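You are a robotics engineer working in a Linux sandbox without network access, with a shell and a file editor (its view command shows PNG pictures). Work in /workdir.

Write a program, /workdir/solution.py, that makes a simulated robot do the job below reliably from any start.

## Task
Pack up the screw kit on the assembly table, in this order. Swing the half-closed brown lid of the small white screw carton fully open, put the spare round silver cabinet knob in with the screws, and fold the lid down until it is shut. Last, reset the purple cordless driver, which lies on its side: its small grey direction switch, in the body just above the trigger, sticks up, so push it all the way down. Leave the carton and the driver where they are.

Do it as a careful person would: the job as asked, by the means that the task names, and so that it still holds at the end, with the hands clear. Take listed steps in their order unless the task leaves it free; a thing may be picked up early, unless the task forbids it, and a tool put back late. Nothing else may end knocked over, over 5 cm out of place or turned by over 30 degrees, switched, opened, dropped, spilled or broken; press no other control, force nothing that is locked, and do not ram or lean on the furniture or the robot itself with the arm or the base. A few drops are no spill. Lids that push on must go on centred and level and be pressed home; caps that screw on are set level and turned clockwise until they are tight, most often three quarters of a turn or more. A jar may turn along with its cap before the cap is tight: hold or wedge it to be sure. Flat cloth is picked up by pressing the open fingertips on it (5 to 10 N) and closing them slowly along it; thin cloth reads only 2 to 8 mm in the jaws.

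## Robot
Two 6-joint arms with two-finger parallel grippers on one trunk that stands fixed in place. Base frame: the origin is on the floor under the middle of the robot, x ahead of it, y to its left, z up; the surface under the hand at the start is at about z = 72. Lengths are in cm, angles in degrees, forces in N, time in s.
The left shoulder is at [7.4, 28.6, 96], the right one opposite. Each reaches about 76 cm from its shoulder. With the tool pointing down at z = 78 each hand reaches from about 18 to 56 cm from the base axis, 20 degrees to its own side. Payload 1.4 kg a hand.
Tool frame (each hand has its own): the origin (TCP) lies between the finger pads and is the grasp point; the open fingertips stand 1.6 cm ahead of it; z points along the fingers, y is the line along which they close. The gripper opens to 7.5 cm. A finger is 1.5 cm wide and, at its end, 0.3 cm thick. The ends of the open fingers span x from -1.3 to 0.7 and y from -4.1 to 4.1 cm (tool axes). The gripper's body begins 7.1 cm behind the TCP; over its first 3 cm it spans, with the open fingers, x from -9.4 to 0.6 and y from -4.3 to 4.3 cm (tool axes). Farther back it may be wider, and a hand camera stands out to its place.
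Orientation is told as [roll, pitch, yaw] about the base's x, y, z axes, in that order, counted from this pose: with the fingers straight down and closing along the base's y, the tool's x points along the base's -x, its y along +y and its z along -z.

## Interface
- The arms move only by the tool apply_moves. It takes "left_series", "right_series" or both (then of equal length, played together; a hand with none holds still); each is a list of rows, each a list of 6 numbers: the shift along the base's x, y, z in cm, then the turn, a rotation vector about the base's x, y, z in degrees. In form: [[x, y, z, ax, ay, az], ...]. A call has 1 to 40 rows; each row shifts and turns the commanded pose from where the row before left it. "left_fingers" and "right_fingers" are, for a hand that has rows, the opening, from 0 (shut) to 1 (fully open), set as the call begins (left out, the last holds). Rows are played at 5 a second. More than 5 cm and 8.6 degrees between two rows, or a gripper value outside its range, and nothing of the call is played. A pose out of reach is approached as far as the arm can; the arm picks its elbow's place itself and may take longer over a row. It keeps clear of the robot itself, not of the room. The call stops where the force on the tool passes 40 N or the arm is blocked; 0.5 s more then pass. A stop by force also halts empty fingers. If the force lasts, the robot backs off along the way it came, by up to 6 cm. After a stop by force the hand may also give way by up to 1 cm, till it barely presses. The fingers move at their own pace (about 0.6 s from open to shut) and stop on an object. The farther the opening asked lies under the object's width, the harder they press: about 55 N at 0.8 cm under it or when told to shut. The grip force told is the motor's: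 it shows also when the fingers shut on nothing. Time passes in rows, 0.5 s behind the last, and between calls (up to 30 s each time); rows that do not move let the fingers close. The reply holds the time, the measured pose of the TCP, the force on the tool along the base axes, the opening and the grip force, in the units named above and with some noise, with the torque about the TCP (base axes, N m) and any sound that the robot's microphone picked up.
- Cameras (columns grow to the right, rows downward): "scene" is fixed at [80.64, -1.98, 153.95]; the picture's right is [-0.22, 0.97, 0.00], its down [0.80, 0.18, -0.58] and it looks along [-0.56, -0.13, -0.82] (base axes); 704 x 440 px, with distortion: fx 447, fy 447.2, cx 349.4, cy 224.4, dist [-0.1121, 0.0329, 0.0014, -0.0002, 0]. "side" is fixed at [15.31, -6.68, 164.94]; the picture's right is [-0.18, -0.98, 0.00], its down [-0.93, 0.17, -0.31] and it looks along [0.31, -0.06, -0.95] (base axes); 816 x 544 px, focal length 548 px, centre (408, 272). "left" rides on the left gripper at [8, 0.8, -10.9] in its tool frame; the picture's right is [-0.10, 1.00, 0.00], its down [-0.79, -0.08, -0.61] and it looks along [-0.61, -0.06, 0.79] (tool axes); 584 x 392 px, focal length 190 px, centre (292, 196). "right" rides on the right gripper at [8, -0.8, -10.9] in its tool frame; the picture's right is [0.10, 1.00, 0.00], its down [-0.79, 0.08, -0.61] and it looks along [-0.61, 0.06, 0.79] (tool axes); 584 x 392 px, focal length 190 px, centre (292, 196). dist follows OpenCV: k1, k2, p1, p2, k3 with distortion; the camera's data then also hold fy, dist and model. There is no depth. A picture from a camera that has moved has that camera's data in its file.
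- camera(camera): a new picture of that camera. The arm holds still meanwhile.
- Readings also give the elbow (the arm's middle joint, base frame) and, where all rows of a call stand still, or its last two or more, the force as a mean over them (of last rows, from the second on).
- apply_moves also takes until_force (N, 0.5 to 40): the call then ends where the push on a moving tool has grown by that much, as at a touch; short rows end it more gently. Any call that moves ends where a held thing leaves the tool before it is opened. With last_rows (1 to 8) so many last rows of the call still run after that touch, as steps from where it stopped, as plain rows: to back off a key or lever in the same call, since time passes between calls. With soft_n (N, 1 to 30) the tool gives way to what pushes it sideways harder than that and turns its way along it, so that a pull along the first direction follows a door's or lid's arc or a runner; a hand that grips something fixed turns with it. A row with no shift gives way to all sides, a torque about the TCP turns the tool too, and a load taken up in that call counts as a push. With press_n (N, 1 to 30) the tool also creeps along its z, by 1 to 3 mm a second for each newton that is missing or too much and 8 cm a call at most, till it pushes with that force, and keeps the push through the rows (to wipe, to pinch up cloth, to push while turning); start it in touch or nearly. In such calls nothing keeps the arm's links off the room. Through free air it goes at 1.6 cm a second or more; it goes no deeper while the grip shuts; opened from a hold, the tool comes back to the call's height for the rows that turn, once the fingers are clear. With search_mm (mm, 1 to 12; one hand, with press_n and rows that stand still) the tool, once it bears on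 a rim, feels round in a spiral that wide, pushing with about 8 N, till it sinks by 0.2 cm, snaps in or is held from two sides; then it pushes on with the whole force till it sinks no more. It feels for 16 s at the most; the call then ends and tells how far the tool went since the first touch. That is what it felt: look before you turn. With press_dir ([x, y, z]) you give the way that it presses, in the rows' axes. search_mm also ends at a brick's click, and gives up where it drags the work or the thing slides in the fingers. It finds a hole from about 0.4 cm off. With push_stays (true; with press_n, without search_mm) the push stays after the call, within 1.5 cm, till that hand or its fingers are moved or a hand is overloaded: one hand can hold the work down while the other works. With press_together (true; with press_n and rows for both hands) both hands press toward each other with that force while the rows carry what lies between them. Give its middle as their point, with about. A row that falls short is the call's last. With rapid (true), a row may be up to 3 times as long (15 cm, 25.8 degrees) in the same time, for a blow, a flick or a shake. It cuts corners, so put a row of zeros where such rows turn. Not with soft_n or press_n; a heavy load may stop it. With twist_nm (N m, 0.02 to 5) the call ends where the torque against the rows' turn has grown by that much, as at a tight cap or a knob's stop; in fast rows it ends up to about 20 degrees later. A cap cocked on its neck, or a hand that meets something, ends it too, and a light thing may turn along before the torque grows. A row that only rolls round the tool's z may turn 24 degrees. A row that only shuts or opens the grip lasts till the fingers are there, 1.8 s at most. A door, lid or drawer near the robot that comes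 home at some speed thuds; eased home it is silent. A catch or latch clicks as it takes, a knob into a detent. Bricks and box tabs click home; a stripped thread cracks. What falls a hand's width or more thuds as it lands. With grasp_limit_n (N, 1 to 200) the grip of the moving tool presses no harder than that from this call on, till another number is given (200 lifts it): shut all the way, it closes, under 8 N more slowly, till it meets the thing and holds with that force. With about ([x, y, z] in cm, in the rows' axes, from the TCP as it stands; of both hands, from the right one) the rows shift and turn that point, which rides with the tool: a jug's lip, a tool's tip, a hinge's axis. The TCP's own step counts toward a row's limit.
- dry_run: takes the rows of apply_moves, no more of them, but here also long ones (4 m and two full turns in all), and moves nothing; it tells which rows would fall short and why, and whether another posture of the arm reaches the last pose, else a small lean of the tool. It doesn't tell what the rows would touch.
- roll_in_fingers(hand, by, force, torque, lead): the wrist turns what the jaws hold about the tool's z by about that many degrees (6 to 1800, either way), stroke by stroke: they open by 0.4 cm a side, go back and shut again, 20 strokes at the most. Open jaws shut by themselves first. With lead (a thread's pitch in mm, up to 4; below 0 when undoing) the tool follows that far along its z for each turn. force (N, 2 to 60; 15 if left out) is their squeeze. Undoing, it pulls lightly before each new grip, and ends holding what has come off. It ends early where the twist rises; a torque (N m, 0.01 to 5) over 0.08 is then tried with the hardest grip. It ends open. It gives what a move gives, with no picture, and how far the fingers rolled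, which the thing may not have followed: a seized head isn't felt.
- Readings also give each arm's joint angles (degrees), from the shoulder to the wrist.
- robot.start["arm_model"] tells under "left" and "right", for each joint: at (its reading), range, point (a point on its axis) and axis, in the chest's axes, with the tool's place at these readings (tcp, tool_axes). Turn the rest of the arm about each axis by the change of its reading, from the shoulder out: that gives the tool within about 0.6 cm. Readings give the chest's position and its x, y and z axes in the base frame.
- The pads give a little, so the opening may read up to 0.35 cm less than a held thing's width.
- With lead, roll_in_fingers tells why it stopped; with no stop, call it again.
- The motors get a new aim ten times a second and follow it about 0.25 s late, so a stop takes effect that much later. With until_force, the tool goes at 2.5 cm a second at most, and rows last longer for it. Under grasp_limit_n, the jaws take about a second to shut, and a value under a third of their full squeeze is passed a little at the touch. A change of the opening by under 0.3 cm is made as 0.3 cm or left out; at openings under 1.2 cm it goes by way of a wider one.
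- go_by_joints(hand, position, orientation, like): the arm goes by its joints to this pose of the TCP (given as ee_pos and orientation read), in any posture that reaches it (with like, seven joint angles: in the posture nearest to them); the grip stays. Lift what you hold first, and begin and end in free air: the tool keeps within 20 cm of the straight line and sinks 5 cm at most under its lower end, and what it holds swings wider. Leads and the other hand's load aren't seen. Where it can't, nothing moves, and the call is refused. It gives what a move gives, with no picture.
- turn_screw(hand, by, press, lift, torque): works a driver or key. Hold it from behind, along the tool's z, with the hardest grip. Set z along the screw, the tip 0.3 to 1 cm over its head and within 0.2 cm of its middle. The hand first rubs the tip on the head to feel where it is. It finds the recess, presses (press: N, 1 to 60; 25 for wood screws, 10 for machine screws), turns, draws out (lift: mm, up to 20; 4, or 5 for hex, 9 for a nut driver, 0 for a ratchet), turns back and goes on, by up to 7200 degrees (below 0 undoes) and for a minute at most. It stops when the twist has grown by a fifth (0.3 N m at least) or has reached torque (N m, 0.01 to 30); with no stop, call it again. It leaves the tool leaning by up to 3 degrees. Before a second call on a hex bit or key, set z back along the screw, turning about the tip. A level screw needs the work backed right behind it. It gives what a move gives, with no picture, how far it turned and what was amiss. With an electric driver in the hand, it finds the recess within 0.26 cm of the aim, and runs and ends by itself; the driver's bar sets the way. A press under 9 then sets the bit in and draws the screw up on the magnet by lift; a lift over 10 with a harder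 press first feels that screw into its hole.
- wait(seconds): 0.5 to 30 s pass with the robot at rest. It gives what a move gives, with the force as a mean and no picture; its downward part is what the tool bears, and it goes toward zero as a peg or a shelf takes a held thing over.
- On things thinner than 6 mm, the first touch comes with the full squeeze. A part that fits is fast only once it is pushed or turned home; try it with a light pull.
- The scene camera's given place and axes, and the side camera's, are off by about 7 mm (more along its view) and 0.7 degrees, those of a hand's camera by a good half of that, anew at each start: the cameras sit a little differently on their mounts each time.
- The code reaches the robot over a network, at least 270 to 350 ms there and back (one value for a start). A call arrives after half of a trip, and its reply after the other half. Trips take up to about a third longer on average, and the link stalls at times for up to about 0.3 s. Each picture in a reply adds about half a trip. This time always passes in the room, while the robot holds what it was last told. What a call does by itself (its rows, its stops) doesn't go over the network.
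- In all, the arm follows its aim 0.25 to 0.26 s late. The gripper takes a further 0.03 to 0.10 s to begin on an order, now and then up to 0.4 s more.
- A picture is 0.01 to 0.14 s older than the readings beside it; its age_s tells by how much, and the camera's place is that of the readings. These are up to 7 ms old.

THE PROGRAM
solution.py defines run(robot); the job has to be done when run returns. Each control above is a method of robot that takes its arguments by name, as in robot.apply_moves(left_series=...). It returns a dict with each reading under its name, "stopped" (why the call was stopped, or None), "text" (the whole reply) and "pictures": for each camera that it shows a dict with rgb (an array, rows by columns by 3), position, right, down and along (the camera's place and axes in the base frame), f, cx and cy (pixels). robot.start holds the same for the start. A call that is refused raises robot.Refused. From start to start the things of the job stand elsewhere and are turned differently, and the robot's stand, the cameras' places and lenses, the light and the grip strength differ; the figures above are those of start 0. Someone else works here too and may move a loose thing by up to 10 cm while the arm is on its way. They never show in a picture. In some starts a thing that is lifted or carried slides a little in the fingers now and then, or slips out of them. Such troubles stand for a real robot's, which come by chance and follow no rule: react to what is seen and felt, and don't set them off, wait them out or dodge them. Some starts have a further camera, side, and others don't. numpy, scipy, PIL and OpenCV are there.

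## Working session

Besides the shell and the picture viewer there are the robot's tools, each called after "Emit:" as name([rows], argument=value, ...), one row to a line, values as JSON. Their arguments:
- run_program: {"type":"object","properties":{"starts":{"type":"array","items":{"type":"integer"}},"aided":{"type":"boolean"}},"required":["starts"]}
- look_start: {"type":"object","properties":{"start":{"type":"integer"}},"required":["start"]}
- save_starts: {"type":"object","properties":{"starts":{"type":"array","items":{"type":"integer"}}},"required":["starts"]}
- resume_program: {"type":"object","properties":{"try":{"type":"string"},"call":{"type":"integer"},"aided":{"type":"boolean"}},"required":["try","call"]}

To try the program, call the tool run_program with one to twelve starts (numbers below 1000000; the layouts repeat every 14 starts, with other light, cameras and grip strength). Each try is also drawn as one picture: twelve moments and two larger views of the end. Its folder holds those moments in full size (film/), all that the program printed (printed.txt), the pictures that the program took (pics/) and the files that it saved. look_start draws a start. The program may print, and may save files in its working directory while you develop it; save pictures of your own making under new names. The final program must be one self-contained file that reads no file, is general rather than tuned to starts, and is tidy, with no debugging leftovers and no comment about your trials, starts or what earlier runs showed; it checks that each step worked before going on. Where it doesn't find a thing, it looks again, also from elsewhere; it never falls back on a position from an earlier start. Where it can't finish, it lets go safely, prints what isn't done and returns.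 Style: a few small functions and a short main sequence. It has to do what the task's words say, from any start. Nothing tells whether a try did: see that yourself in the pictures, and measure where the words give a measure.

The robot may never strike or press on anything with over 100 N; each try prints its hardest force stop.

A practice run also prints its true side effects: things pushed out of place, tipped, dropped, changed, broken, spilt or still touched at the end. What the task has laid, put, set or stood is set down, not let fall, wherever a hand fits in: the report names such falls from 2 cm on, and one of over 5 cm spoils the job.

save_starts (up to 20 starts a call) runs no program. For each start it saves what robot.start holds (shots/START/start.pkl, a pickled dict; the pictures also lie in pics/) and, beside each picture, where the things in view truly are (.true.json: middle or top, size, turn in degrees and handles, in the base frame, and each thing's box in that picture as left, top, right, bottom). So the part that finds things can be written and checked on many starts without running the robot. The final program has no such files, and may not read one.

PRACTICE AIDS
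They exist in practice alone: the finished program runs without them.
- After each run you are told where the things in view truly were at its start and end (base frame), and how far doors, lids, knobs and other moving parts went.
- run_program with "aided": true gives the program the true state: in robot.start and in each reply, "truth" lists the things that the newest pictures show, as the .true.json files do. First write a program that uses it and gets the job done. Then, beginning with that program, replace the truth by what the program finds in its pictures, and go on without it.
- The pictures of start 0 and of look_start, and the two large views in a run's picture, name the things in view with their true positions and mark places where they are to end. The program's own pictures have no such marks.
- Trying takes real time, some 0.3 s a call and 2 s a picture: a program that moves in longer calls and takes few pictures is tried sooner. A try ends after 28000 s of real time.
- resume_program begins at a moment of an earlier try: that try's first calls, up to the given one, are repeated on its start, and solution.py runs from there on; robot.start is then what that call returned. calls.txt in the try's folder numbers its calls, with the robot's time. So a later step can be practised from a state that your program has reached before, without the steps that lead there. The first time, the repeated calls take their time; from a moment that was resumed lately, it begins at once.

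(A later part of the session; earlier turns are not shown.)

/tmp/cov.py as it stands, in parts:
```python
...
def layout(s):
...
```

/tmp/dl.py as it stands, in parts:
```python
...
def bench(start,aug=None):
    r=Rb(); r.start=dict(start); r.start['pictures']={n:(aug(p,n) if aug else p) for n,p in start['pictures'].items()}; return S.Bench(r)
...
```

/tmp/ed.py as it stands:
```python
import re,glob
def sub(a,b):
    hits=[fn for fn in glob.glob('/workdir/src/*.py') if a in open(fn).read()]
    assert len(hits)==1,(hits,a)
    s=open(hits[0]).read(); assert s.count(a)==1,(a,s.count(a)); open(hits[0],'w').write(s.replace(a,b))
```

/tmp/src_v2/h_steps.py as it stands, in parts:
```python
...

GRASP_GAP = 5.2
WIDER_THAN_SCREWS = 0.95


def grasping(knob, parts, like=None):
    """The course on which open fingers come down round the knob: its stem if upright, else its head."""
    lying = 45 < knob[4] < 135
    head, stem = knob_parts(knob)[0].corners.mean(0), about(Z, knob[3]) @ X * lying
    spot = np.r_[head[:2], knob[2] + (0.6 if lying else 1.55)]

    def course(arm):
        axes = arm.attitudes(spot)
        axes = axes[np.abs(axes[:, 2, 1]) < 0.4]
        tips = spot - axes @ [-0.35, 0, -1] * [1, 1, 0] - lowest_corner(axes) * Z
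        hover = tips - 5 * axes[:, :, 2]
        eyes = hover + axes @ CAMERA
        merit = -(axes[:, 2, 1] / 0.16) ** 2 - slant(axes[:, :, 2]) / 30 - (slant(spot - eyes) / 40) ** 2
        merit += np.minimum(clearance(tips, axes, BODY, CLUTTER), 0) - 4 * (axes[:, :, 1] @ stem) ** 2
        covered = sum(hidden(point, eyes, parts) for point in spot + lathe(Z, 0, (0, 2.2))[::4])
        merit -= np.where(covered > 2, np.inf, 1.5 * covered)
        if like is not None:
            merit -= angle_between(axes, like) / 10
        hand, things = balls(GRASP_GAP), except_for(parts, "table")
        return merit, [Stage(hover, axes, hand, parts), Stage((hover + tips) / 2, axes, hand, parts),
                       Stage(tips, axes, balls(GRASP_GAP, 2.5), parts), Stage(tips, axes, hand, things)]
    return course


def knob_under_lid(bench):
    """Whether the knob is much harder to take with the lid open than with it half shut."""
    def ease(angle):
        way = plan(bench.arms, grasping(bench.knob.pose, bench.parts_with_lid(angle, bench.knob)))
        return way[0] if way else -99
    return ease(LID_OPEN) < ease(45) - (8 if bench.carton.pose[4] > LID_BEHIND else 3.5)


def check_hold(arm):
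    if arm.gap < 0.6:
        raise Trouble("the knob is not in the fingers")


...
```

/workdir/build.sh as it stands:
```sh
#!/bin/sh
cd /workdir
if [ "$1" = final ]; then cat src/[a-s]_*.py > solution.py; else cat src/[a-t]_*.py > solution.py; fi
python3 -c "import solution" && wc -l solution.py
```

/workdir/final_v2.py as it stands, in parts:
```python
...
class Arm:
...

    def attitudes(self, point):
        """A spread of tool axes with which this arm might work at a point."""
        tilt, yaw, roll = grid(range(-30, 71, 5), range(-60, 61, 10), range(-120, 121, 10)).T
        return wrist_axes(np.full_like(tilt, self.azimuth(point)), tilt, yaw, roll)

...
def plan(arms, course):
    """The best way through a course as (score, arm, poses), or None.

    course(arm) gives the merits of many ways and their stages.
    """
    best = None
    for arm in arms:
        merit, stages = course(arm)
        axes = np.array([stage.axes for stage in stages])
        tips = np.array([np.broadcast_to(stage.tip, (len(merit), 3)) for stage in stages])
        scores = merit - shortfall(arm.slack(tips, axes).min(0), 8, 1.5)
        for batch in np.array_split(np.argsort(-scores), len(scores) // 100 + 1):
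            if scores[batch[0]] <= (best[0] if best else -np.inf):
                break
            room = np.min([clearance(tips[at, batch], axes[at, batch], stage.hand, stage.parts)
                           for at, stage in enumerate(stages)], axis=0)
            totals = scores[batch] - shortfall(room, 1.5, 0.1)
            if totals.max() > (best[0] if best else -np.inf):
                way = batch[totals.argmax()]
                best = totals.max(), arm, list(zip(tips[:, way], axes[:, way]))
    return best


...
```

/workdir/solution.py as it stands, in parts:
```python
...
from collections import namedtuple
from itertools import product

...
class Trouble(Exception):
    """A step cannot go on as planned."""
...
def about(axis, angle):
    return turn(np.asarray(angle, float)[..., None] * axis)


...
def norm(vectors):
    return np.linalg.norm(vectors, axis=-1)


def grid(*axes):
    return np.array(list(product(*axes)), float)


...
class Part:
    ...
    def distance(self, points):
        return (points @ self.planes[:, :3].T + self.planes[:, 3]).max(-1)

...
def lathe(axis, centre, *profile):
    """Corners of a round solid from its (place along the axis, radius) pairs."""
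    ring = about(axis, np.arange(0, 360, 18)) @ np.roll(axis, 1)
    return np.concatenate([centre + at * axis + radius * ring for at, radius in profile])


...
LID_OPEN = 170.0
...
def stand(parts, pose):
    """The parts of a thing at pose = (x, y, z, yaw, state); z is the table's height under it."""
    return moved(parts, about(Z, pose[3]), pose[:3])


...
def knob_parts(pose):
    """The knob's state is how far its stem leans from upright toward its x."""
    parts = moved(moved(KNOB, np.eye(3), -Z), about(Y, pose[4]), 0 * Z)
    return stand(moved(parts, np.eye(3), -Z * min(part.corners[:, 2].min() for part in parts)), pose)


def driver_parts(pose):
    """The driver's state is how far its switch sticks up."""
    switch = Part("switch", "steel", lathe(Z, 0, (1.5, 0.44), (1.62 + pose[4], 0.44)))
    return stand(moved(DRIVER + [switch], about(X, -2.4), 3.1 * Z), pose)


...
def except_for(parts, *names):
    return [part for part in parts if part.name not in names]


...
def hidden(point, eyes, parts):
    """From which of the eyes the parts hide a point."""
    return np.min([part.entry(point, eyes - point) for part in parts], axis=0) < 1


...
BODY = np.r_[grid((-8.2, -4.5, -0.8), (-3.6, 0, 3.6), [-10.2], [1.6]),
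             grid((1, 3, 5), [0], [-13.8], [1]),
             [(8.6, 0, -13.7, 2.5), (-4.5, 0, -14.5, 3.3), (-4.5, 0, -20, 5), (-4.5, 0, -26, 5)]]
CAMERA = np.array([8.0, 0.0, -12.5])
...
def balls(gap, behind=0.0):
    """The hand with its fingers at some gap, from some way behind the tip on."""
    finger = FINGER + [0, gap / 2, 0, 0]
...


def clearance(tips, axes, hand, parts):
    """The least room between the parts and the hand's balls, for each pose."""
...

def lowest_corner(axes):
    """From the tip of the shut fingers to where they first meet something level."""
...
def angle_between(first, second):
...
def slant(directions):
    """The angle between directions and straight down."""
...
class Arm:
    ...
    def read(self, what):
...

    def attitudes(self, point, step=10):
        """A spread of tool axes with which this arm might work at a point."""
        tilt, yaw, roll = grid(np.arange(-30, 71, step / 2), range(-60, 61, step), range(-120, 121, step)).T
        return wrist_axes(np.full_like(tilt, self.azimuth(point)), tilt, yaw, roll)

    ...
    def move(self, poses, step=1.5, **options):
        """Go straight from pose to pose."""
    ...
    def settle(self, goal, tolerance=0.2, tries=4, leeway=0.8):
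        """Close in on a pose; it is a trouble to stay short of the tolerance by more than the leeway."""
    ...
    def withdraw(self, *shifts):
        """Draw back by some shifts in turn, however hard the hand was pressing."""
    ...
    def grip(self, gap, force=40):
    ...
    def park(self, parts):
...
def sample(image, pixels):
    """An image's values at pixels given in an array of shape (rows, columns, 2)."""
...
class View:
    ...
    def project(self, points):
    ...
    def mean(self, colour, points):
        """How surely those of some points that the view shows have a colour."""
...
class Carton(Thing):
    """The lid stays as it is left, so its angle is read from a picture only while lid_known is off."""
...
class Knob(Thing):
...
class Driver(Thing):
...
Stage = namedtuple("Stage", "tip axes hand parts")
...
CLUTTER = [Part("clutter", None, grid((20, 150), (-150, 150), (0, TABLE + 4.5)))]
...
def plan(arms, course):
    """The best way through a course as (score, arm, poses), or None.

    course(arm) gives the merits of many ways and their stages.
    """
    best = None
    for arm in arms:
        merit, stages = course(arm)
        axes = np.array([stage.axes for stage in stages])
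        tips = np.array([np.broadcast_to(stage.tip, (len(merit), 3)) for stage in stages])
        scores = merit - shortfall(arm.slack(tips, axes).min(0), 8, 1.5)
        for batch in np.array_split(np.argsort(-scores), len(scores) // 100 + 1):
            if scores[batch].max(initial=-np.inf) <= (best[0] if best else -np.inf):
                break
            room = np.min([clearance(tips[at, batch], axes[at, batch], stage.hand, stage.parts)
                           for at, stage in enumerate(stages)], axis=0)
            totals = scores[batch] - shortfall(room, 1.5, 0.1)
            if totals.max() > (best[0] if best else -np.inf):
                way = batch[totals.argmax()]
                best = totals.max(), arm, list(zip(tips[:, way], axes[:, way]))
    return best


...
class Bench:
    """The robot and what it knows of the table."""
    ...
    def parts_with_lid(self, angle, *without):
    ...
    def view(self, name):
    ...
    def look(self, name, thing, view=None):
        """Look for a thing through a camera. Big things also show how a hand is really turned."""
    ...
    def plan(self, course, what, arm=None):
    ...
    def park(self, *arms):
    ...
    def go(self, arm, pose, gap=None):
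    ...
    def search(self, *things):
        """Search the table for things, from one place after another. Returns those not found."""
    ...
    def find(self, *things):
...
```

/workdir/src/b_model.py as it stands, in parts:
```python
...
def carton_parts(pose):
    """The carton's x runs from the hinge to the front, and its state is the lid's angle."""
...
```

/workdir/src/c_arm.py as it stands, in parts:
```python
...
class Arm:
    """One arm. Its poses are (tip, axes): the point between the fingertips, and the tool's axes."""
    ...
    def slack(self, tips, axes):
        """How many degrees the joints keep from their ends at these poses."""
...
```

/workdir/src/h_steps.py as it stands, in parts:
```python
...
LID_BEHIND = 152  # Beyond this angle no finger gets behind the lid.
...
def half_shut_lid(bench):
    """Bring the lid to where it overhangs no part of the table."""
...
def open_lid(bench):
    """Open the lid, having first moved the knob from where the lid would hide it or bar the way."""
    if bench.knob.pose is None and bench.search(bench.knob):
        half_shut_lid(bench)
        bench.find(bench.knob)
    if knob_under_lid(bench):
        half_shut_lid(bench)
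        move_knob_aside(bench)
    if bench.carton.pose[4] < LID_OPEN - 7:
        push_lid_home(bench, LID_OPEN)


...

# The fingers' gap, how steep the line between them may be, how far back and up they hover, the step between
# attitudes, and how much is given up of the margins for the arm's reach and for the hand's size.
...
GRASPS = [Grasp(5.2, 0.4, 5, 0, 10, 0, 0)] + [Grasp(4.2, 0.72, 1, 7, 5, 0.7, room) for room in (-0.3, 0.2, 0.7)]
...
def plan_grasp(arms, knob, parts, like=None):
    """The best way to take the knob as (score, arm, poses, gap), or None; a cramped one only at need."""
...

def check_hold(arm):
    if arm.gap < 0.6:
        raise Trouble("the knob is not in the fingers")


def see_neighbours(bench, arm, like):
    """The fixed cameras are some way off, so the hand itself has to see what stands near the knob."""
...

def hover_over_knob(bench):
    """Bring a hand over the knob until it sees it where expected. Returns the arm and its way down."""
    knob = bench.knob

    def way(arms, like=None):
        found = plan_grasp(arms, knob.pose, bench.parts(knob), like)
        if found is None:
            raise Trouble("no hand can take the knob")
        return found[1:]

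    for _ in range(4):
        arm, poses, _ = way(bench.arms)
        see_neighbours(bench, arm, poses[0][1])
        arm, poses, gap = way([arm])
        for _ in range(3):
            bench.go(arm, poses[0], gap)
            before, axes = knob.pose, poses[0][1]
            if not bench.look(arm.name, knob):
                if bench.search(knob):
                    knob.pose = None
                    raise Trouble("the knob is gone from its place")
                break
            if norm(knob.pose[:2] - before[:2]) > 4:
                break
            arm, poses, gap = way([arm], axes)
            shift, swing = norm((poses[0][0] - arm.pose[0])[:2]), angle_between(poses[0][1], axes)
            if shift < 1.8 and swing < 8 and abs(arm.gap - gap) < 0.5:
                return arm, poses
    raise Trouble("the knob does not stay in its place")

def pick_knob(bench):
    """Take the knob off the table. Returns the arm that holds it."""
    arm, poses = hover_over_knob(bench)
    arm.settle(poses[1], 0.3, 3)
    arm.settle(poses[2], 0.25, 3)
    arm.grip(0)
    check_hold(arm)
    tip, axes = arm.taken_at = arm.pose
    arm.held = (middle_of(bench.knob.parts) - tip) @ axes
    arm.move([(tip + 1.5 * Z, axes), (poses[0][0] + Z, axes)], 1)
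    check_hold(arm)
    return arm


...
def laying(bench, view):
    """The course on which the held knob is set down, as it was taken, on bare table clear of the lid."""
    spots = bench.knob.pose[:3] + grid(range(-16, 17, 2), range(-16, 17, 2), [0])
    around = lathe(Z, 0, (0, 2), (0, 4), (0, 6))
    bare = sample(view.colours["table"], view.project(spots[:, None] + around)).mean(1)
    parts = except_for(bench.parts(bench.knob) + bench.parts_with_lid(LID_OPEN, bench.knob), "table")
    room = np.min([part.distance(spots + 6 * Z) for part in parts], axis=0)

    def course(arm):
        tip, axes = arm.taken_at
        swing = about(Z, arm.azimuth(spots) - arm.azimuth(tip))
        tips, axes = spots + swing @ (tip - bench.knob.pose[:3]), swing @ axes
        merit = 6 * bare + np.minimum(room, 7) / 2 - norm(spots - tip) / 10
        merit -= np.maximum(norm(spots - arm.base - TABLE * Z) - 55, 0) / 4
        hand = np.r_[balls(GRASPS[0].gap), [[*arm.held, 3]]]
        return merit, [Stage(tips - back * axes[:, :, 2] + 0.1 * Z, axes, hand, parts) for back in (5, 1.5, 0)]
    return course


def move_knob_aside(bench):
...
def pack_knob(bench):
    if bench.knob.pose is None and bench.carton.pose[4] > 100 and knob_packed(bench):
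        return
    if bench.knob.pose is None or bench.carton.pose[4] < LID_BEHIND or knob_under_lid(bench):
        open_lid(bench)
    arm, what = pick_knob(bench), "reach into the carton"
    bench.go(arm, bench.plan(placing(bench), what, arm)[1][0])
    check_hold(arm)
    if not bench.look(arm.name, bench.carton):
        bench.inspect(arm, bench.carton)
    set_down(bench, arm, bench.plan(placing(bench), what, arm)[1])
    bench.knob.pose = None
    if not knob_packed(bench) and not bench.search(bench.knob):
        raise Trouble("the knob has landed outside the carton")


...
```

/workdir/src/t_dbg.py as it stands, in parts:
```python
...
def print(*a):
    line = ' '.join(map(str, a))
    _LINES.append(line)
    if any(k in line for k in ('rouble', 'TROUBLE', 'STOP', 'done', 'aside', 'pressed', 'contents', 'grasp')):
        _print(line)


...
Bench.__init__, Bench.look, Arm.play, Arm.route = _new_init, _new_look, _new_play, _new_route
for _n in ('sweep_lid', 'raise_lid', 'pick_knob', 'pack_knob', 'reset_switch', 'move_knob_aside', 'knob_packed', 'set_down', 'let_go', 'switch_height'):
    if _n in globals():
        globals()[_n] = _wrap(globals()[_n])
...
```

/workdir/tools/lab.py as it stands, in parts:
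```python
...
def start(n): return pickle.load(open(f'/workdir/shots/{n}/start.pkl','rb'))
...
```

View /workdir/runs/050_start247/pics/043_scene.png

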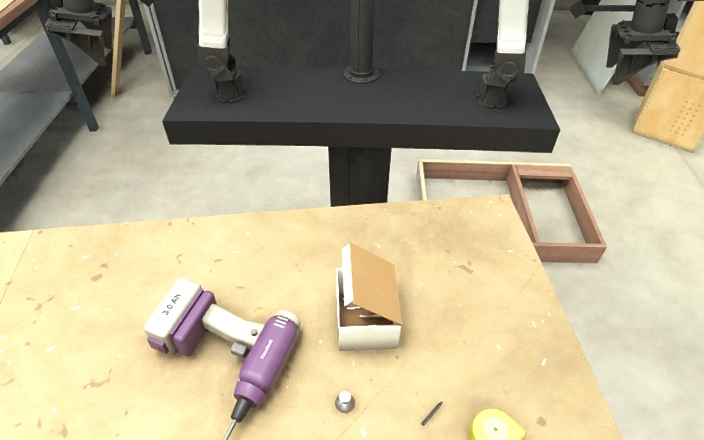

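```bash
cd /workdir; mkdir -p /tmp/bak_strained; cp src/*.py /tmp/bak_strained/; cd /tmp; cat > /tmp/e1.py <<'EOF'
from ed import sub
import re
sub("def attitudes(self, point, step=10):", "def attitudes(self, point):")
sub("grid(np.arange(-30, 71, step / 2), range(-60, 61, step), range(-120, 121, step)).T", "grid(range(-30, 71, 5), range(-60, 61, 10), range(-120, 121, 10)).T")
fn='/workdir/src/h_steps.py'
s=open(fn).read()
a=s.index("# The fingers' gap, how steep"); b=s.index("def check_hold(arm):")
s=s[:a]+'''GRASP_GAP = 5.2
WIDER_THAN_SCREWS = 0.95
HOPELESS = -99


def hovering(spot, hover, axes, parts, like):
    """The merit of poses over a spot that the hand's camera has to see; like is the hand's best attitude."""
    eyes = hover + axes @ CAMERA
    covered = sum(hidden(point, eyes, parts) for point in spot + lathe(Z, 0, (0, 2.2))[::4])
    merit = -slant(axes[:, :, 2]) / 30 - (slant(spot - eyes) / 40) ** 2 - np.where(covered > 2, np.inf, 1.5 * covered)
    return merit if like is None else merit - angle_between(axes, like) / 10


def grasping(knob, parts, like=None):
    """The course on which open fingers come down round the knob: its stem if upright, else its head."""
    lying = 45 < knob[4] < 135
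    head, stem = knob_parts(knob)[0].corners.mean(0), about(Z, knob[3]) @ X * lying
    spot = np.r_[head[:2], knob[2] + (0.6 if lying else 1.55)]

    def course(arm):
        axes = arm.attitudes(spot)
        axes = axes[np.abs(axes[:, 2, 1]) < 0.4]
        tips = spot + axes @ [0.35, 0, 1] * [1, 1, 0] - lowest_corner(axes) * Z
        hover = tips - 5 * axes[:, :, 2]
        merit = hovering(spot, hover, axes, parts, like) - (axes[:, 2, 1] / 0.16) ** 2
        merit += np.minimum(clearance(tips, axes, BODY, CLUTTER), 0) - 4 * (axes[:, :, 1] @ stem) ** 2
        hand, things = balls(GRASP_GAP), except_for(parts, "table")
        return merit, [Stage(hover, axes, hand, parts), Stage((hover + tips) / 2, axes, hand, parts),
                       Stage(tips, axes, balls(GRASP_GAP, 2.5), parts), Stage(tips, axes, hand, things)]
    return course


def sliding(way, knob, parts, like=None):
    """The course on which the shut fingers come down beside the knob and push it some way over the table."""
    spot, ahead = np.r_[knob_parts(knob)[0].corners.mean(0)[:2], knob[2] + 0.6], way / norm(way)
    things = except_for(parts, "table")

    def course(arm):
        axes = arm.attitudes(spot)
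        first = spot - 3 * ahead - lowest_corner(axes)
        last = first + way + 1.2 * ahead
        merit = hovering(spot, first + 7 * Z, axes, parts, like) + 2 * np.abs(axes[:, :, 1] @ ahead)
        merit += np.minimum(clearance(last, axes, BODY, CLUTTER), 0)
        stages = [Stage(first + 7 * Z, axes, balls(GRASP_GAP), parts)]
        stages += [Stage(first + up * Z, axes, balls(0), things + knob_parts(knob)) for up in (2.5, 0)]
        return merit, stages + [Stage((first + last) / 2, axes, balls(0), things),
                                Stage(last, axes, balls(0, 2), parts),
                                Stage(last + 7 * Z - ahead, axes, balls(0), parts)]
    return course


def ease_of_grasp(bench, lid, shift=0 * Z):
    way = plan(bench.arms, grasping(bench.knob.pose + np.r_[shift, 0, 0], bench.parts_with_lid(lid, bench.knob)))
    return way[0] if way else HOPELESS


def knob_under_lid(bench):
    """Whether the knob is much harder to take with the lid open than with it half shut."""
    margin = 8 if bench.carton.pose[4] > LID_BEHIND else 3.5
    return ease_of_grasp(bench, LID_OPEN) < ease_of_grasp(bench, 45) - margin


def knob_out_of_grasp(bench):
    return ease_of_grasp(bench, LID_OPEN) == HOPELESS == ease_of_grasp(bench, 45)


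'''+s[b:]
a=s.index("def hover_over_knob(bench):"); b=s.index("def pick_knob(bench):")
s=s[:a]+'''def hover_over_knob(bench, working, what):
    """Bring a hand over the knob until it sees it where expected. Returns the arm and its way from there."""
    knob = bench.knob

    def way(arm=None, like=None):
        return bench.plan(working(knob.pose, bench.parts(knob), like), what, arm)

    for _ in range(4):
        arm, poses = way()
        see_neighbours(bench, arm, poses[0][1])
        poses = way(arm)[1]
        for _ in range(3):
            bench.go(arm, poses[0], GRASP_GAP)
            before, axes = knob.pose, poses[0][1]
            if not bench.look(arm.name, knob):
                if bench.search(knob):
                    knob.pose = None
                    raise Trouble("the knob is gone from its place")
                break
            if norm(knob.pose[:2] - before[:2]) > 4:
                break
            poses = way(arm, axes)[1]
            if angle_between(poses[0][1], axes) < 8 and norm(poses[0][0] - arm.pose[0]) < 1.8:
                return arm, poses
    raise Trouble("the knob does not stay in its place")


def bareness(view, spots):
    """How surely the view shows bare table round each of some spots."""
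    return sample(view.colours["table"], view.project(spots[:, None] + lathe(Z, 0, (0, 2), (0, 4), (0, 6)))).mean(1)


def best_slide(bench, view):
    """The shift by which the knob is best pushed so that a hand can take it, or None."""
    knob, parts = bench.knob.pose, bench.parts(bench.knob)

    def worth(way):
        path = knob[:3] + np.outer((0.3, 0.6, 1), way)
        free = min(part.distance(path + Z).min() for part in except_for(parts, "table")) > 1.3
        push = free and plan(bench.arms, sliding(way, knob, parts))
        if not push:
            return -np.inf
        ease = sum(max(ease_of_grasp(bench, lid, way), -20) for lid in (45, LID_OPEN)) / 2
        return push[0] + ease + 10 * bareness(view, path).min() - norm(way) / 3

    worths = {(angle, length): worth(length * about(Z, angle) @ X) for angle, length in grid(range(0, 360, 30), (4, 8))}
    angle, length = max(worths, key=worths.get)
    return length * about(Z, angle) @ X if worths[angle, length] > -np.inf else None


def slide_knob(bench):
    """Push the knob out from where no hand can take it."""
    bench.park()
    way = best_slide(bench, bench.view("scene"))
    if way is None:
        half_shut_lid(bench)
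        raise Trouble("no hand can get at the knob")
    arm, poses = hover_over_knob(bench, partial(sliding, way), "push the knob")
    arm.grip(0)
    arm.settle(poses[1], 0.3, 3)
    arm.settle(poses[2], 0.25, 3)
    for pose in poses[3:5]:
        arm.move([pose], 0.4, rest=1)
    arm.withdraw(-way / norm(way), 7 * Z)
    bench.knob.pose[:3] += way
    bench.find(bench.knob)


'''+s[b:]
s=s.replace("arm, poses = hover_over_knob(bench)\n","arm, poses = hover_over_knob(bench, grasping, \"take the knob\")\n")
s=s.replace("balls(GRASPS[0].gap)","balls(GRASP_GAP)")
s=s.replace('''    around = lathe(Z, 0, (0, 2), (0, 4), (0, 6))
    bare = sample(view.colours["table"], view.project(spots[:, None] + around)).mean(1)
''','').replace("merit = 6 * bare +","merit = 6 * bareness(view, spots) +")
s=s.replace('''    if knob_under_lid(bench):
        half_shut_lid(bench)
        move_knob_aside(bench)
''','''    for _ in range(3):
        if knob_out_of_grasp(bench):
            slide_knob(bench)
    if knob_under_lid(bench):
        half_shut_lid(bench)
        move_knob_aside(bench)
''')
s=s.replace('''    if bench.knob.pose is None or bench.carton.pose[4] < LID_BEHIND or knob_under_lid(bench):
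        open_lid(bench)
''','''    if bench.knob.pose is None or bench.carton.pose[4] < LID_BEHIND:
        open_lid(bench)
    elif knob_under_lid(bench) or knob_out_of_grasp(bench):
        open_lid(bench)
''')
open(fn,'w').write(s)
sub("from itertools import product","from functools import partial\nfrom itertools import product")
sub("scores[batch].max(initial=-np.inf)","scores[batch[0]]")
sub('''def hover_over_knob(bench):
    arm, poses = _hover(bench)''','''def hover_over_knob(bench, *a):
    arm, poses = _hover(bench, *a)''')
sub("'switch_height'):\n    if","'switch_height', 'slide_knob'):\n    if")
sub("'contents', 'grasp')","'contents', 'grasp', 'slide')")
EOF
python3 e1.py; cd /workdir; ./build.sh final
cat > /tmp/cov7.py <<'EOF'
import sys; sys.path.insert(0,'/tmp')
from cov import *
from solution import *
import solution as S
S.bareness=lambda v,s: np.ones(len(s))
def mk(s,lid):
    arms,c,k,d=layout(s)
    b=Bench.__new__(Bench); b.arms=arms; b.carton,b.knob,b.driver=b.things=Carton(),Knob(),Driver()
    b.carton.pose=np.r_[c[:4],lid]; b.driver.pose=d; b.knob.pose=k
    return b
def job(L):
    for s in range(300,380):
        if s%14==L:
            try: b=mk(s,170); break
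            except KeyError: pass
    k,c,d=b.knob.pose.copy(),b.carton.pose,b.driver.pose; out=[]; n=0
    for r in (5,7.5,10):
        for a in range(0,360,30):
            kk=k+[r*np.cos(np.radians(a)),r*np.sin(np.radians(a)),0,0,0]
            things=S.stand(S.BOX,c)+S.driver_parts(d)
            gap=min(p.distance(kk[:3]+[0,0,z]) for p in things for z in (0.5,2))
            inside=np.all(np.abs((kk[:2]-c[:2])@S.about(S.Z,c[3])[:2,:2])<[5,6])
            if gap<1.8 or inside: continue
            n+=1
            b.knob.pose=kk; b.carton.pose[4]=170
            if not knob_out_of_grasp(b): continue
            t=time.process_time(); txt=f'   {kk[:2]} gap {gap:.1f}:'
            for _ in range(3):
                w=best_slide(b,None)
                if w is None and b.carton.pose[4]>100:
                    b.carton.pose[4]=55; txt+=' shut'; w=best_slide(b,None)
                if w is None: txt+=' NONE'; break
                p=plan(b.arms,sliding(w,b.knob.pose,b.parts(b.knob)))
                txt+=f' {w[:2]} {p[1].name[0]}{p[0]:.0f} ->{ease_of_grasp(b,45,w):.0f}/{ease_of_grasp(b,170,w):.0f}'
                b.knob.pose=b.knob.pose+np.r_[w,0,0]
                if not knob_out_of_grasp(b): break
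            out.append(txt+f' {time.process_time()-t:.0f}s')
    return L,c,k,n,out
if __name__=='__main__':
    with Pool(2) as p:
        for L,c,k,n,out in p.imap(job,range(14)):
            print(L,c[[0,1,3]],k[:2],n,len(out),flush=True)
            for o in out: print(o,flush=True)
EOF
cd /tmp; OMP_NUM_THREADS=1 OPENBLAS_NUM_THREADS=1 timeout 560 python3 cov7.py
```

```text
1446 solution.py
0 [ 37.  -10.5  96. ] [54.2 -2. ] 34 0
1 [ 51.8   3.7 260. ] [69.2 -0.9] 33 19
   [74.2 -0.9] gap 9.0: shut NONE 14s
   [73.5  1.6] gap 10.8: shut NONE 14s
   [71.7  3.4] gap 11.4: [-2.  -3.5] l-8 ->-13/-13 11s
   [73.5 -3.4] gap 6.6: shut NONE 13s
   [76.7 -0.9] gap 10.3: shut NONE 13s
   [75.7  2.8] gap 12.9: shut NONE 15s
   [73.   5.6] gap 13.8: [-2.  -3.5] l-9 ->-20/-99 12s
   [62.7  2.8] gap 4.9: shut NONE 30s
   [61.7 -0.9] gap 4.5: [3.5 2. ] r-7 ->-14/-11 21s
   [65.5 -7.4] gap 1.9: [3.5 2. ] r-9 ->-12/-12 14s
   [73.  -7.4] gap 3.8: shut NONE 14s
   [75.7 -4.7] gap 6.7: shut NONE 14s
   [79.2 -0.9] gap 11.6: shut NONE 15s
   [77.9  4.1] gap 15.1: shut NONE 15s
   [74.2  7.8] gap 15.4: shut [0. 8.] l-7 ->-12/-13 23s
   [60.5  4.1] gap 2.5: shut NONE 18s
   [59.2 -0.9] gap 2.1: [2.  3.5] r-8 ->-99/-99 shut NONE 37s
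   [74.2 -9.6] gap 2.1: shut NONE 10s
   [77.9 -5.9] gap 6.7: shut NONE 12s
2 [ 38.8   1.8 104. ] [60.  14.6] 36 0
3 [ 42.9 -12.9 263. ] [60.2 17.1] 36 0
4 [ 40.2   0.7 241. ] [48.4 13.1] 33 0
5 [ 45.5 -10.4 264. ] [57.6  3.2] 35 0
6 [ 41.6  12.5 115. ] [63.7 -2.5] 31 4
   [67.5 -9. ] gap 2.1: shut [ 3.5 -2. ] r-9 ->-99/-99 NONE 21s
   [73.7 -2.5] gap 10.0: shut NONE 14s
   [72.4  2.5] gap 13.5: [-4.  -6.9] l-8 ->-8/-8 14s
   [72.4 -7.5] gap 5.0: shut NONE 18s
7 [43.1 -9.7 61. ] [55.2 -8.5] 26 0
8 [ 37.7  -4.1 294. ] [60.7 -2.7] 30 0
9 [ 55.9   2.1 275. ] [66.5  9.6] 31 11
   [64.   5.3] gap 2.3: shut NONE 17s
   [66.5  4.6] gap 4.8: shut [ 2.  -3.5] l-14 ->-99/-99 NONE 39s
   [69.   5.3] gap 7.3: shut NONE 27s
   [74.   9.6] gap 12.7: shut [-2.  -3.5] l-8 ->-16/-99 24s
   [66.5  2.1] gap 4.6: shut NONE 22s
   [70.2  3.1] gap 8.4: shut NONE 23s
   [73.   5.8] gap 11.4: shut NONE 20s
   [76.5  9.6] gap 15.2: shut [-0. -4.] l-12 ->-99/-99 NONE 25s
   [66.5 -0.4] gap 4.3: shut NONE 22s
   [71.5  0.9] gap 9.4: shut NONE 21s
   [75.2  4.6] gap 13.4: shut NONE 14s
10 [ 43.1  -6.9 348. ] [59.6 13.3] 36 0
11 [ 44.1 -12.1 191. ] [46.5  8.3] 36 0
12 [ 37.5   5.9 133. ] [59.6 10.5] 36 0
13 [ 35.1   1.  233. ] [58.8  6.2] 36 0
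```

```bash
cd /tmp; cat > /tmp/why.py <<'EOF'
from cov7 import *
def why(s,xy,lid):
    b=mk(s,lid); b.knob.pose=np.r_[xy,72,0,0]; parts=b.parts(b.knob)
    print(s%14,xy,lid,[a.base for a in b.arms])
    for ang in range(0,360,45):
        way=4*about(Z,ang)@X
        for arm in b.arms:
            merit,st=sliding(way,b.knob.pose,parts)(arm)
            sl=np.array([arm.slack(s.tip,s.axes) for s in st])
            ok=sl.min(0)>1.5
            if not ok.any(): print('  ',ang,arm.name,'reach',sl.max(1)); continue
            room=np.array([clearance(s.tip[ok],s.axes[ok],s.hand,s.parts) for s in st])
            i=room.min(0).argmax(); ax=st[0].axes[ok][i]
            print('  ',ang,arm.name,ok.sum(),'clear',(room.min(0)>0.1).sum(),'seen',np.isfinite(merit[ok][room.min(0)>0.1]).sum(),room[:,i],f'slant {slant(ax[:,2]):.0f} bank {ax[2,1]:.2f}')
why(303,(71.3,-0.9),45); why(309,(74.2,-0.9),45); why(309,(62.7,2.8),45); why(303,(69,5.3),45)
EOF
python3 why.py; cat /tmp/disp.py; python3 /tmp/disp.py | tail -30
```

```text
9 (71.3, -0.9) 45 [array([ 6., 30.,  0.]), array([  6., -30.,   0.])]
   0 left 111 clear 0 seen 0 [-1.4 -2.1 -2.1 -2.  -2.  -0.7] slant 70 bank -0.93
   0 right 192 clear 0 seen 0 [-0.5 -0.3 -0.9 -0.7 -0.5 -0.2] slant 65 bank 0.75
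   45 left 260 clear 0 seen 0 [-1.1 -2.4 -2.5 -1.2 -2.5 -2.2] slant 70 bank -0.92
   45 right 181 clear 0 seen 0 [-0.3 -1.  -1.4 -1.4 -1.4  0.2] slant 65 bank 0.65
   90 left 185 clear 0 seen 0 [-1.  -2.  -2.3 -0.7 -1.3 -1.7] slant 70 bank -0.94
   90 right 341 clear 0 seen 0 [-1.1  0.6 -1.5 -0.2 -1.4 -1. ] slant 56 bank 0.74
   135 left 23 clear 0 seen 0 [-1.5 -2.2 -4.  -3.2 -3.2 -1.3] slant 71 bank 0.84
   135 right 314 clear 0 seen 0 [-0.6 -1.2 -1.2 -1.2 -1.4 -1. ] slant 62 bank -0.88
   180 left 31 clear 0 seen 0 [-1.4 -1.8 -3.1 -2.9 -3.  -1.7] slant 70 bank -0.78
   180 right 108 clear 0 seen 0 [-0.1 -0.5 -0.5 -0.4 -0.9 -0.4] slant 65 bank 0.75
   225 left 225 clear 0 seen 0 [-0.9 -1.5 -1.5 -2.6 -2.5 -1.5] slant 69 bank 0.93
   225 right 97 clear 0 seen 0 [-0.6 -1.  -1.1 -1.7 -1.8 -0.7] slant 62 bank -0.88
   270 left 233 clear 0 seen 0 [-1.6 -0.7 -0.7 -1.  -1.3 -0.9] slant 70 bank -0.84
   270 right 292 clear 0 seen 0 [-0.8 -1.5 -1.5 -1.3 -1.4 -0.7] slant 53 bank -0.79
   315 left 96 clear 0 seen 0 [-0.6 -1.4 -2.1 -2.2 -2.1 -0.9] slant 70 bank -0.72
   315 right 356 clear 0 seen 0 [-1.  -1.1 -1.4 -1.4 -1.4  0.5] slant 65 bank 0.65
1 (74.2, -0.9) 45 [array([ 6., 30.,  0.]), array([  6., -30.,   0.])]
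   0 left reach [ 34.3  29.9  26.3  10.  -23.7  11.7]
   0 right reach [ 38.   33.7  30.3  15.8 -18.4  17.3]
   45 left reach [25.9 20.3 15.5  8.  -2.9 17. ]
   45 right reach [ 38.1  33.9  30.4  15.8 -18.5  17.2]
   90 left reach [ 10.2  -0.  -18.1   4.9  14.5  22.7]
   90 right 27 clear 0 seen 0 [ 0.6 -1.7 -1.7 -0.8 -1.9  0.5] slant 65 bank -0.91
   135 left reach [-10.1 -24.7 -29.8   2.5  22.3  26.4]
   135 right 5 clear 0 seen 0 [ 1.1 -1.  -1.3 -1.4 -1.9 -0.1] slant 70 bank -0.94
   180 left reach [ -8.  -24.2 -29.2   2.7  22.   26.3]
   180 right reach [  2.8 -18.9 -23.9  10.   26.4  29.6]
   225 left reach [11.7  2.3 -8.9  5.2 13.5 22.2]
   225 right reach [  2.5 -19.  -24.1   9.9  26.5  29.7]
   270 left reach [27.  21.5 16.8  8.2 -5.2 16.5]
   270 right reach [16.5  8.7  1.5 11.8 19.3 26.9]
   315 left reach [ 34.7  30.3  26.7  10.1 -24.1  11.4]
   315 right 29 clear 0 seen 0 [-1.  -1.5 -1.5 -0.9 -0.6  1.8] slant 65 bank -0.91
1 (62.7, 2.8) 45 [array([ 6., 30.,  0.]), array([  6., -30.,   0.])]
   0 left 1520 clear 0 seen 0 [ 0.1 -0.7 -0.7 -0.6  0.6  1.2] slant 56 bank -0.66
   0 right 1109 clear 0 seen 0 [-0.6 -0.7 -0.9 -0.4  0.1  0.8] slant 62 bank 0.69
   45 left 1674 clear 0 seen 0 [-0.8 -1.1 -1.  -1.  -0.9  1.5] slant 27 bank -0.29
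   45 right 1075 clear 0 seen 0 [-0.4 -0.4 -0.4 -0.4 -0.4  0.2] slant 62 bank 0.69
   90 left 1570 clear 0 seen 0 [-0.  -0.  -0.7  0.1 -0.1  1.9] slant 64 bank -0.73
   90 right 1214 clear 0 seen 0 [ 0.8  0.8  0.5 -0.1 -0.1 -0.1] slant 57 bank 0.58
   135 left 1363 clear 0 seen 0 [ 0.1 -0.2 -0.5 -0.9 -0.5  1. ] slant 60 bank -0.55
   135 right 1240 clear 0 seen 0 [ 2.4  1.1  0.   0.7 -0.7  0.1] slant 53 bank 0.66
   180 left 1370 clear 0 seen 0 [ 1.3  1.3  0.7 -0.3 -0.9  0.4] slant 60 bank -0.66
   180 right 990 clear 0 seen 0 [-0.   0.5 -0.  -0.7 -0.8 -0.8] slant 56 bank 0.37
   225 left 1621 clear 0 seen 0 [ 3.3  1.9  1.3  1.  -1.   0.3] slant 71 bank -0.92
   225 right 952 clear 0 seen 0 [ 0.1 -0.2 -0.5 -0.1 -0.7  0.1] slant 57 bank 0.58
   270 left 1656 clear 0 seen 0 [ 2.2  1.4  1.4  0.6 -0.3  0.9] slant 64 bank -0.81
   270 right 1136 clear 0 seen 0 [-0.4  0.5 -0.3  0.1 -0.3  2.1] slant 60 bank 0.66
   315 left 1515 clear 0 seen 0 [ 1.   0.5  0.5  0.6 -0.4  0.8] slant 71 bank -0.87
   315 right 1278 clear 0 seen 0 [-0.9 -0.7 -0.9 -0.7 -1.   1.8] slant 64 bank 0.65
9 (69, 5.3) 45 [array([ 6., 30.,  0.]), array([  6., -30.,   0.])]
   0 left 744 clear 0 seen 0 [ 0.8 -0.   0.   0.5 -0.2  0.4] slant 67 bank -0.79
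   0 right 120 clear 0 seen 0 [-1.2 -2.  -2.  -1.8 -1.5 -1.1] slant 70 bank 0.93
   45 left 901 clear 0 seen 0 [-0.5 -0.9 -0.9  0.3 -0.8  3. ] slant 48 bank -0.49
   45 right 94 clear 0 seen 0 [-1.3 -1.6 -1.6 -2.  -2.1 -1. ] slant 70 bank 0.94
   90 left 865 clear 0 seen 0 [ 0.3 -0.6 -0.7 -0.5 -0.1  3.2] slant 57 bank -0.46
   90 right 221 clear 0 seen 0 [-0.7 -0.7 -1.3 -1.4 -1.5 -0.9] slant 70 bank 0.84
   135 left 635 clear 0 seen 0 [-0.7 -0.7 -0.7 -1.  -1.   1.1] slant 55 bank 0.00
   135 right 248 clear 0 seen 0 [ 0.1 -0.1 -0.9 -1.7 -1.9 -1.7] slant 65 bank 0.69
   180 left 629 clear 0 seen 0 [-0.5 -0.5 -0.5 -0.3 -0.4 -0.1] slant 71 bank -0.87
   180 right 39 clear 0 seen 0 [-2.2 -2.5 -2.6 -2.6 -2.6 -2. ] slant 70 bank 0.78
   225 left 852 clear 0 seen 0 [ 3.   1.9  1.3  0.4 -0.7  0.6] slant 62 bank -0.69
   225 right 19 clear 0 seen 0 [-2.6 -3.  -3.2 -3.2 -2.3 -1.2] slant 70 bank 0.86
   270 left 912 clear 0 seen 0 [ 3.5  1.9  1.3  0.1 -0.1  1.1] slant 57 bank -0.58
   270 right 164 clear 0 seen 0 [-2.3 -2.5 -2.5 -2.4 -2.6 -1.3] slant 69 bank -0.92
   315 left 749 clear 0 seen 0 [ 2.7  0.9  1.4  0.4 -0.4  0.4] slant 62 bank -0.69
   315 right 279 clear 0 seen 0 [-1.3 -1.8 -1.6 -1.6 -2.  -1. ] slant 69 bank -0.68
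import glob, pickle, sys, numpy as np, os
rows=[]
for d in sorted(glob.glob('/workdir/runs/03[2-9]*')+glob.glob('/workdir/runs/04*')):
    if not os.path.exists(d+'/log.pkl'): continue
    L=pickle.load(open(d+'/log.pkl','rb'))
    seq=[]
    for e in L:
        T={t['name']:t for t in e.get('truth',[])}
        c=T.get('open screw carton')
        if c: seq.append((e.get('tag','start'),np.array([*c['centre'][:2],c['yaw']]),T.get('carton lid',{}).get('now',np.nan)))
    if not seq: continue
    p0=seq[0][1]; out=[]
    for a,b in zip(seq,seq[1:]):
        dd=b[1]-a[1]; dd[2]=(dd[2]+180)%360-180
        if np.hypot(*dd[:2])>0.45 or abs(dd[2])>2.5: out.append(f"{b[0]}(lid{b[2]:.0f}) {np.hypot(*dd[:2]):.1f}/{dd[2]:.0f}")
    dd=seq[-1][1]-p0
    s=int(d.split('start')[1])
    print(os.path.basename(d),'L',s%14,f"{np.hypot(*dd[:2]):.1f} {(dd[2]+180)%360-180:.0f}",out)
035_start227 L 3 0.2 4 ['raise_lid(lid118) 0.2/5']
035_start228 L 4 0.3 1 []
035_start229 L 5 0.4 0 ['raise_lid(lid123) 0.6/0']
035_start234 L 10 0.8 -1 ['sweep_lid(lid170) 0.7/-2']
036_start230 L 6 0.5 -3 ['raise_lid(lid119) 0.5/-4']
036_start231 L 7 0.3 -5 ['raise_lid(lid119) 0.3/-4']
036_start232 L 8 0.4 4 ['sweep_lid(lid170) 0.1/3', 'raise_lid(lid122) 0.5/2']
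036_start233 L 9 0.9 -3 ['raise_lid(lid128) 0.8/-1']
036_start235 L 11 1.0 0 ['raise_lid(lid128) 0.7/-1']
036_start236 L 12 0.2 -1 []
036_start237 L 13 0.2 2 []
036_start238 L 0 0.1 -2 ['raise_lid(lid130) 0.1/-3']
041_start302 L 8 0.0 4 []
041_start316 L 8 0.7 4 ['sweep_lid(lid170) 0.2/3', 'raise_lid(lid123) 0.8/1']
041_start321 L 13 0.2 3 []
041_start339 L 3 1.0 6 ['raise_lid(lid119) 0.6/5']
041_start340 L 4 0.5 2 ['raise_lid(lid119) 0.5/1']
041_start342 L 6 0.4 -2 ['raise_lid(lid120) 0.3/-3']
041_start347 L 11 0.6 1 ['raise_lid(lid120) 0.7/0']
042_start300 L 6 0.3 -2 ['raise_lid(lid119) 0.4/-3']
042_start301 L 7 0.1 -4 ['raise_lid(lid119) 0.1/-4']
042_start310 L 2 0.2 -1 []
042_start319 L 11 2.0 1 ['raise_lid(lid126) 0.5/0', 'sweep_lid(lid-0) 1.7/0']
042_start337 L 1 0.5 2 []
042_start363 L 13 0.1 1 []
042_start369 L 5 0.7 -1 ['raise_lid(lid123) 0.8/0']
043_start319 L 11 0.0 0 []
044_start319 L 11 0.0 0 []
048_start247 L 9 0.1 1 []
049_start247 L 9 0.0 1 []
```

```bash
cd /workdir; cat > /tmp/jumps.py <<'EOF'
import glob,re,os,numpy as np
np.set_printoptions(precision=1,suppress=True)
n=0
for d in sorted(glob.glob('/workdir/runs/*')):
    f=d+'/debug.txt'
    if not os.path.exists(f): f=d+'/printed.txt'
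    if not os.path.exists(f): continue
    seq=[]
    for l in open(f):
        if 'set_down' in l: break
        m=re.search(r'(\w+) knob \[\s*([-\d.]+)\s+([-\d.]+)',l)
        if m: seq.append((m.group(1),np.array([float(m.group(2)),float(m.group(3))])))
    n+=bool(seq)
    for a,b in zip(seq,seq[1:]):
        dd=b[1]-a[1]
        if np.hypot(*dd)>3.5: print(os.path.basename(d),'L',int(d.split('start')[1])%14,a[0],a[1],b[0],b[1],dd,f'{np.hypot(*dd):.1f}')
print(n)
EOF
python3 /tmp/jumps.py; cat runs/046_start247/calls.txt | sed -n 1,40p | cut -c1-150; ls runs/046_start247
```

```text
017_start106 L 8 scene [61.  -3.4] right [58.5  2.6] [-2.5  6. ] 6.5
017_start110 L 12 scene [58.5 11.1] left [53.3 10.8] [-5.2 -0.3] 5.2
018_start106 L 8 scene [61.  -3.4] right [69.7 -2.7] [8.7 0.7] 8.7
022_start100 L 2 left [60.3 14.8] scene [55.2 12.4] [-5.1 -2.4] 5.6
022_start103 L 5 left [57.8  3.2] right [45.9 12.5] [-11.9   9.3] 15.1
022_start103 L 5 right [45.9 12.5] right [ 27.8 -10. ] [-18.1 -22.5] 28.9
022_start103 L 5 right [27.9 -9.9] left [25.   6.5] [-2.9 16.4] 16.7
022_start103 L 5 right [25.3  6.3] right [25.2 -2.7] [-0.1 -9. ] 9.0
022_start103 L 5 right [26.3 -5.9] left [25. 34.] [-1.3 39.9] 39.9
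022_start103 L 5 left [25. 34.] left [25.   6.3] [  0.  -27.7] 27.7
022_start103 L 5 left [25.   6.3] left [46.9 14.2] [21.9  7.9] 23.3
022_start103 L 5 left [46.9 14.2] left [24.9  9.2] [-22.  -5.] 22.6
022_start103 L 5 left [24.9  6.3] left [22.1 15. ] [-2.8  8.7] 9.1
022_start103 L 5 left [22.1 15. ] left [25.5 34.1] [ 3.4 19.1] 19.4
022_start103 L 5 left [25.5 34.1] right [27.8 -9.7] [  2.3 -43.8] 43.9
022_start108 L 10 scene [60.2 12.9] left [63.1  9.1] [ 2.9 -3.8] 4.8
022_start108 L 10 left [62.7  8.6] scene [54. -8.] [ -8.7 -16.6] 18.7
022_start11 L 11 left [46.9  7.6] right [58.  -4.9] [ 11.1 -12.5] 16.7
023_start115 L 3 left [60.2 17.1] left [42.7 16.3] [-17.5  -0.8] 17.5
023_start115 L 3 left [42.7 16.3] left [37.9 -8.2] [ -4.8 -24.5] 25.0
023_start115 L 3 side [ 37.1 -10.6] right [64.  38.8] [26.9 49.4] 56.2
023_start115 L 3 right [64.  38.8] left [76.8 43.5] [12.8  4.7] 13.6
023_start124 L 12 scene [59.5  9.7] left [65.2 12. ] [5.7 2.3] 6.1
023_start124 L 12 left [65.3 11.9] left [42.7 18.6] [-22.6   6.7] 23.6
023_start124 L 12 left [42.7 18.6] left [60.3 19.5] [17.6  0.9] 17.6
023_start124 L 12 left [60.3 19.5] left [58.5  3.4] [ -1.8 -16.1] 16.2
024_start103 L 5 scene [57.8  2. ] side [48.9 -0.8] [-8.9 -2.8] 9.3
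024_start11 L 11 side [46.   8.1] scene [52.9 17.3] [6.9 9.2] 11.5
024_start11 L 11 left [50.5 16.4] side [57.7 -2.4] [  7.2 -18.8] 20.1
024_start4 L 4 left [48.6 13.2] scene [63.7 17.5] [15.1  4.3] 15.7
024_start4 L 4 left [63.4 17.2] scene [54.3 13.4] [-9.1 -3.8] 9.9
024_start5 L 5 left [57.8  3.2] scene [51.   8.3] [-6.8  5.1] 8.5
030_start203 L 7 right [55.7 -7.9] scene [ 60.8 -10.4] [ 5.1 -2.5] 5.7
030_start204 L 8 scene [60.6 -3. ] right [69.  -4.8] [ 8.4 -1.8] 8.6
030_start206 L 10 scene [58.3 12.9] left [59.5  6.8] [ 1.2 -6.1] 6.2
032_start203 L 7 right [55.4 -7.7] scene [ 52.9 -10.4] [-2.5 -2.7] 3.7
032_start207 L 11 scene [46.   8.4] left [47.8 14.7] [1.8 6.3] 6.6
035_start229 L 5 scene [57.4  2.9] scene [54.7 12.1] [-2.7  9.2] 9.6
035_start234 L 10 scene [59.4 14.2] left [ 56.4 -40. ] [ -3.  -54.2] 54.3
035_start234 L 10 left [ 56.4 -40. ] scene [59.4 14.2] [ 3.  54.2] 54.3
036_start238 L 0 right [54.4 -2.3] right [ 52.8 -10.7] [-1.6 -8.4] 8.6
041_start302 L 8 right [61.1 -2.8] right [58.8  2.4] [-2.3  5.2] 5.7
041_start339 L 3 scene [60.2 18.6] left [66.1 24.5] [5.9 5.9] 8.3
041_start347 L 11 scene [47.7 10.5] left [45.7  7.3] [-2.  -3.2] 3.8
042_start301 L 7 right [55.7 -8.4] right [62.5 -8.5] [ 6.8 -0.1] 6.8
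050_start247 L 9 right [70.3 -1.7] scene [74.6 21.1] [ 4.3 22.8] 23.2
050_start247 L 9 scene [74.6 21. ] scene [60.8 -8.4] [-13.8 -29.4] 32.5
104
1 6.0 s apply_moves
2 11.2 s apply_moves
3 11.6 s camera
4 14.2 s camera
5 22.9 s apply_moves
6 23.3 s camera
7 28.8 s apply_moves
8 29.2 s camera
9 31.6 s apply_moves
10 32.0 s camera
11 33.9 s apply_moves
12 35.4 s apply_moves
13 36.6 s apply_moves
14 38.3 s apply_moves
15 39.6 s apply_moves
16 41.0 s apply_moves
17 44.2 s apply_moves
18 45.9 s apply_moves
19 55.0 s apply_moves
20 55.3 s camera
21 64.5 s apply_moves
22 64.8 s camera
23 74.1 s apply_moves
24 74.5 s camera
25 83.7 s apply_moves
26 84.0 s camera
27 93.6 s apply_moves
28 93.9 s camera
29 95.8 s camera
30 104.5 s apply_moves
31 104.9 s camera
32 114.3 s apply_moves
33 122.5 s apply_moves
34 122.9 s camera
35 126.6 s apply_moves
36 128.0 s apply_moves
37 129.2 s apply_moves
38 134.8 s apply_moves
39 136.3 s apply_moves
40 138.1 s apply_moves
calls.txt
film
film.png
pics
printed.txt
solution.py
```

```bash
cd /tmp; mkdir -p /tmp/strained; cat /tmp/bak_strained/[a-s]_*.py > /tmp/strained/sol_s.py; cat > /tmp/map.py <<'EOF'
import sys; sys.path.insert(0,'/tmp'); sys.path.insert(0,'/tmp/strained')
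from cov import *
import sol_s as T
def row(a):
    s,x,ys=a
    arms,c,k,d=layout(s)
    st=pickle.load(open(f'/workdir/shots/{s}/start.pkl','rb'))
    class R: start=st
    arms=[T.Arm(R,'left'),T.Arm(R,'right')]
    out=[]
    for y in ys:
        kk=np.array([x,y,72,0,0.])
        things=T.stand(T.BOX,c)+T.driver_parts(d)
        gap=min(p.distance(kk[:3]+[0,0,z]) for p in things for z in (0.5,2))
        if gap<2.6: out.append(' ## '); continue
        parts=T.FURNITURE+T.carton_parts(np.r_[c[:4],170])+T.driver_parts(d)
        w=T.plan_grasp(arms,kk,parts)
        if not w: out.append('  . '); continue
        out.append(f" {w[1].name[0]}{'E ' if w[3]>5 else str(int(abs(w[2][0][1][2,1])*10))+('' if w[0]>-30 else '')+' '}")
    return x,out
if __name__=='__main__':
  with Pool(2) as p:
    for s,xs,ys in ((303,range(64,79,2),range(-6,17,2)),(309,range(60,79,2),range(-10,13,2))):
        print(s%14,'  ',''.join(f'{y:3d} ' for y in ys))
        for x,r in p.imap(row,[(s,x,ys) for x in xs]):
            print(x,' ',''.join(r),flush=True)
EOF
OMP_NUM_THREADS=1 OPENBLAS_NUM_THREADS=1 timeout 570 python3 map.py
```

```text
9     -6  -4  -2   0   2   4   6   8  10  12  14  16 
64    r0  ##  ##  ##  ##  ##  ##  ##  l3  l2  lE  lE 
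66    r0  r1  r5  l5  l5  l5  l4  l2  l3  l5  lE  lE 
68    r1  r4  r6  r6  l5  l6  l6  l6  l5  l6  l5  lE 
70    r1  rE  rE  r4  l5  l5  l5  l6  l3  lE  lE  lE 
72    r5  r6  r6  r7  l5  l5  l5  l5  l1  l2  lE  lE 
74    r7  r6  r7  r7  l6  l6  l6  l6  l5  lE  lE  lE 
76     .   .   .   .   .   .   .  l6  l6  l6  l7  l7 
78     .   .   .   .   .   .   .   .   .   .   .  l6 
1    -10  -8  -6  -4  -2   0   2   4   6   8  10  12 
60    rE  rE  rE  rE  rE  r6  ##  ##  ##  ##  l2  l2 
62    ##  ##  ##  rE  rE  r5  r6  l2  l3  l4  l3  l2 
64    ##  ##  rE  rE  rE  rE  rE  rE  r6  l3  l3  l3 
66    ##  ##  rE  rE  rE  rE  rE  rE  l0  r6  l2  l5 
68    ##  ##  rE  rE  rE  rE  rE  l2  l3  l2  l4  lE 
70    ##  ##  rE  rE  rE  l5  l5  l5  l5  l3  lE  lE 
72    ##  r6  r5  r2  r3  l6  l6  l6  l6  l6  l5  lE 
74    ##  r5  r5  r6   .  l7  l7  l6  l6  l6  l5  lE 
76    ##   .   .   .   .   .   .   .  l7  l7  l6  l6 
78     .   .   .   .   .   .   .   .   .   .   .   . 
```

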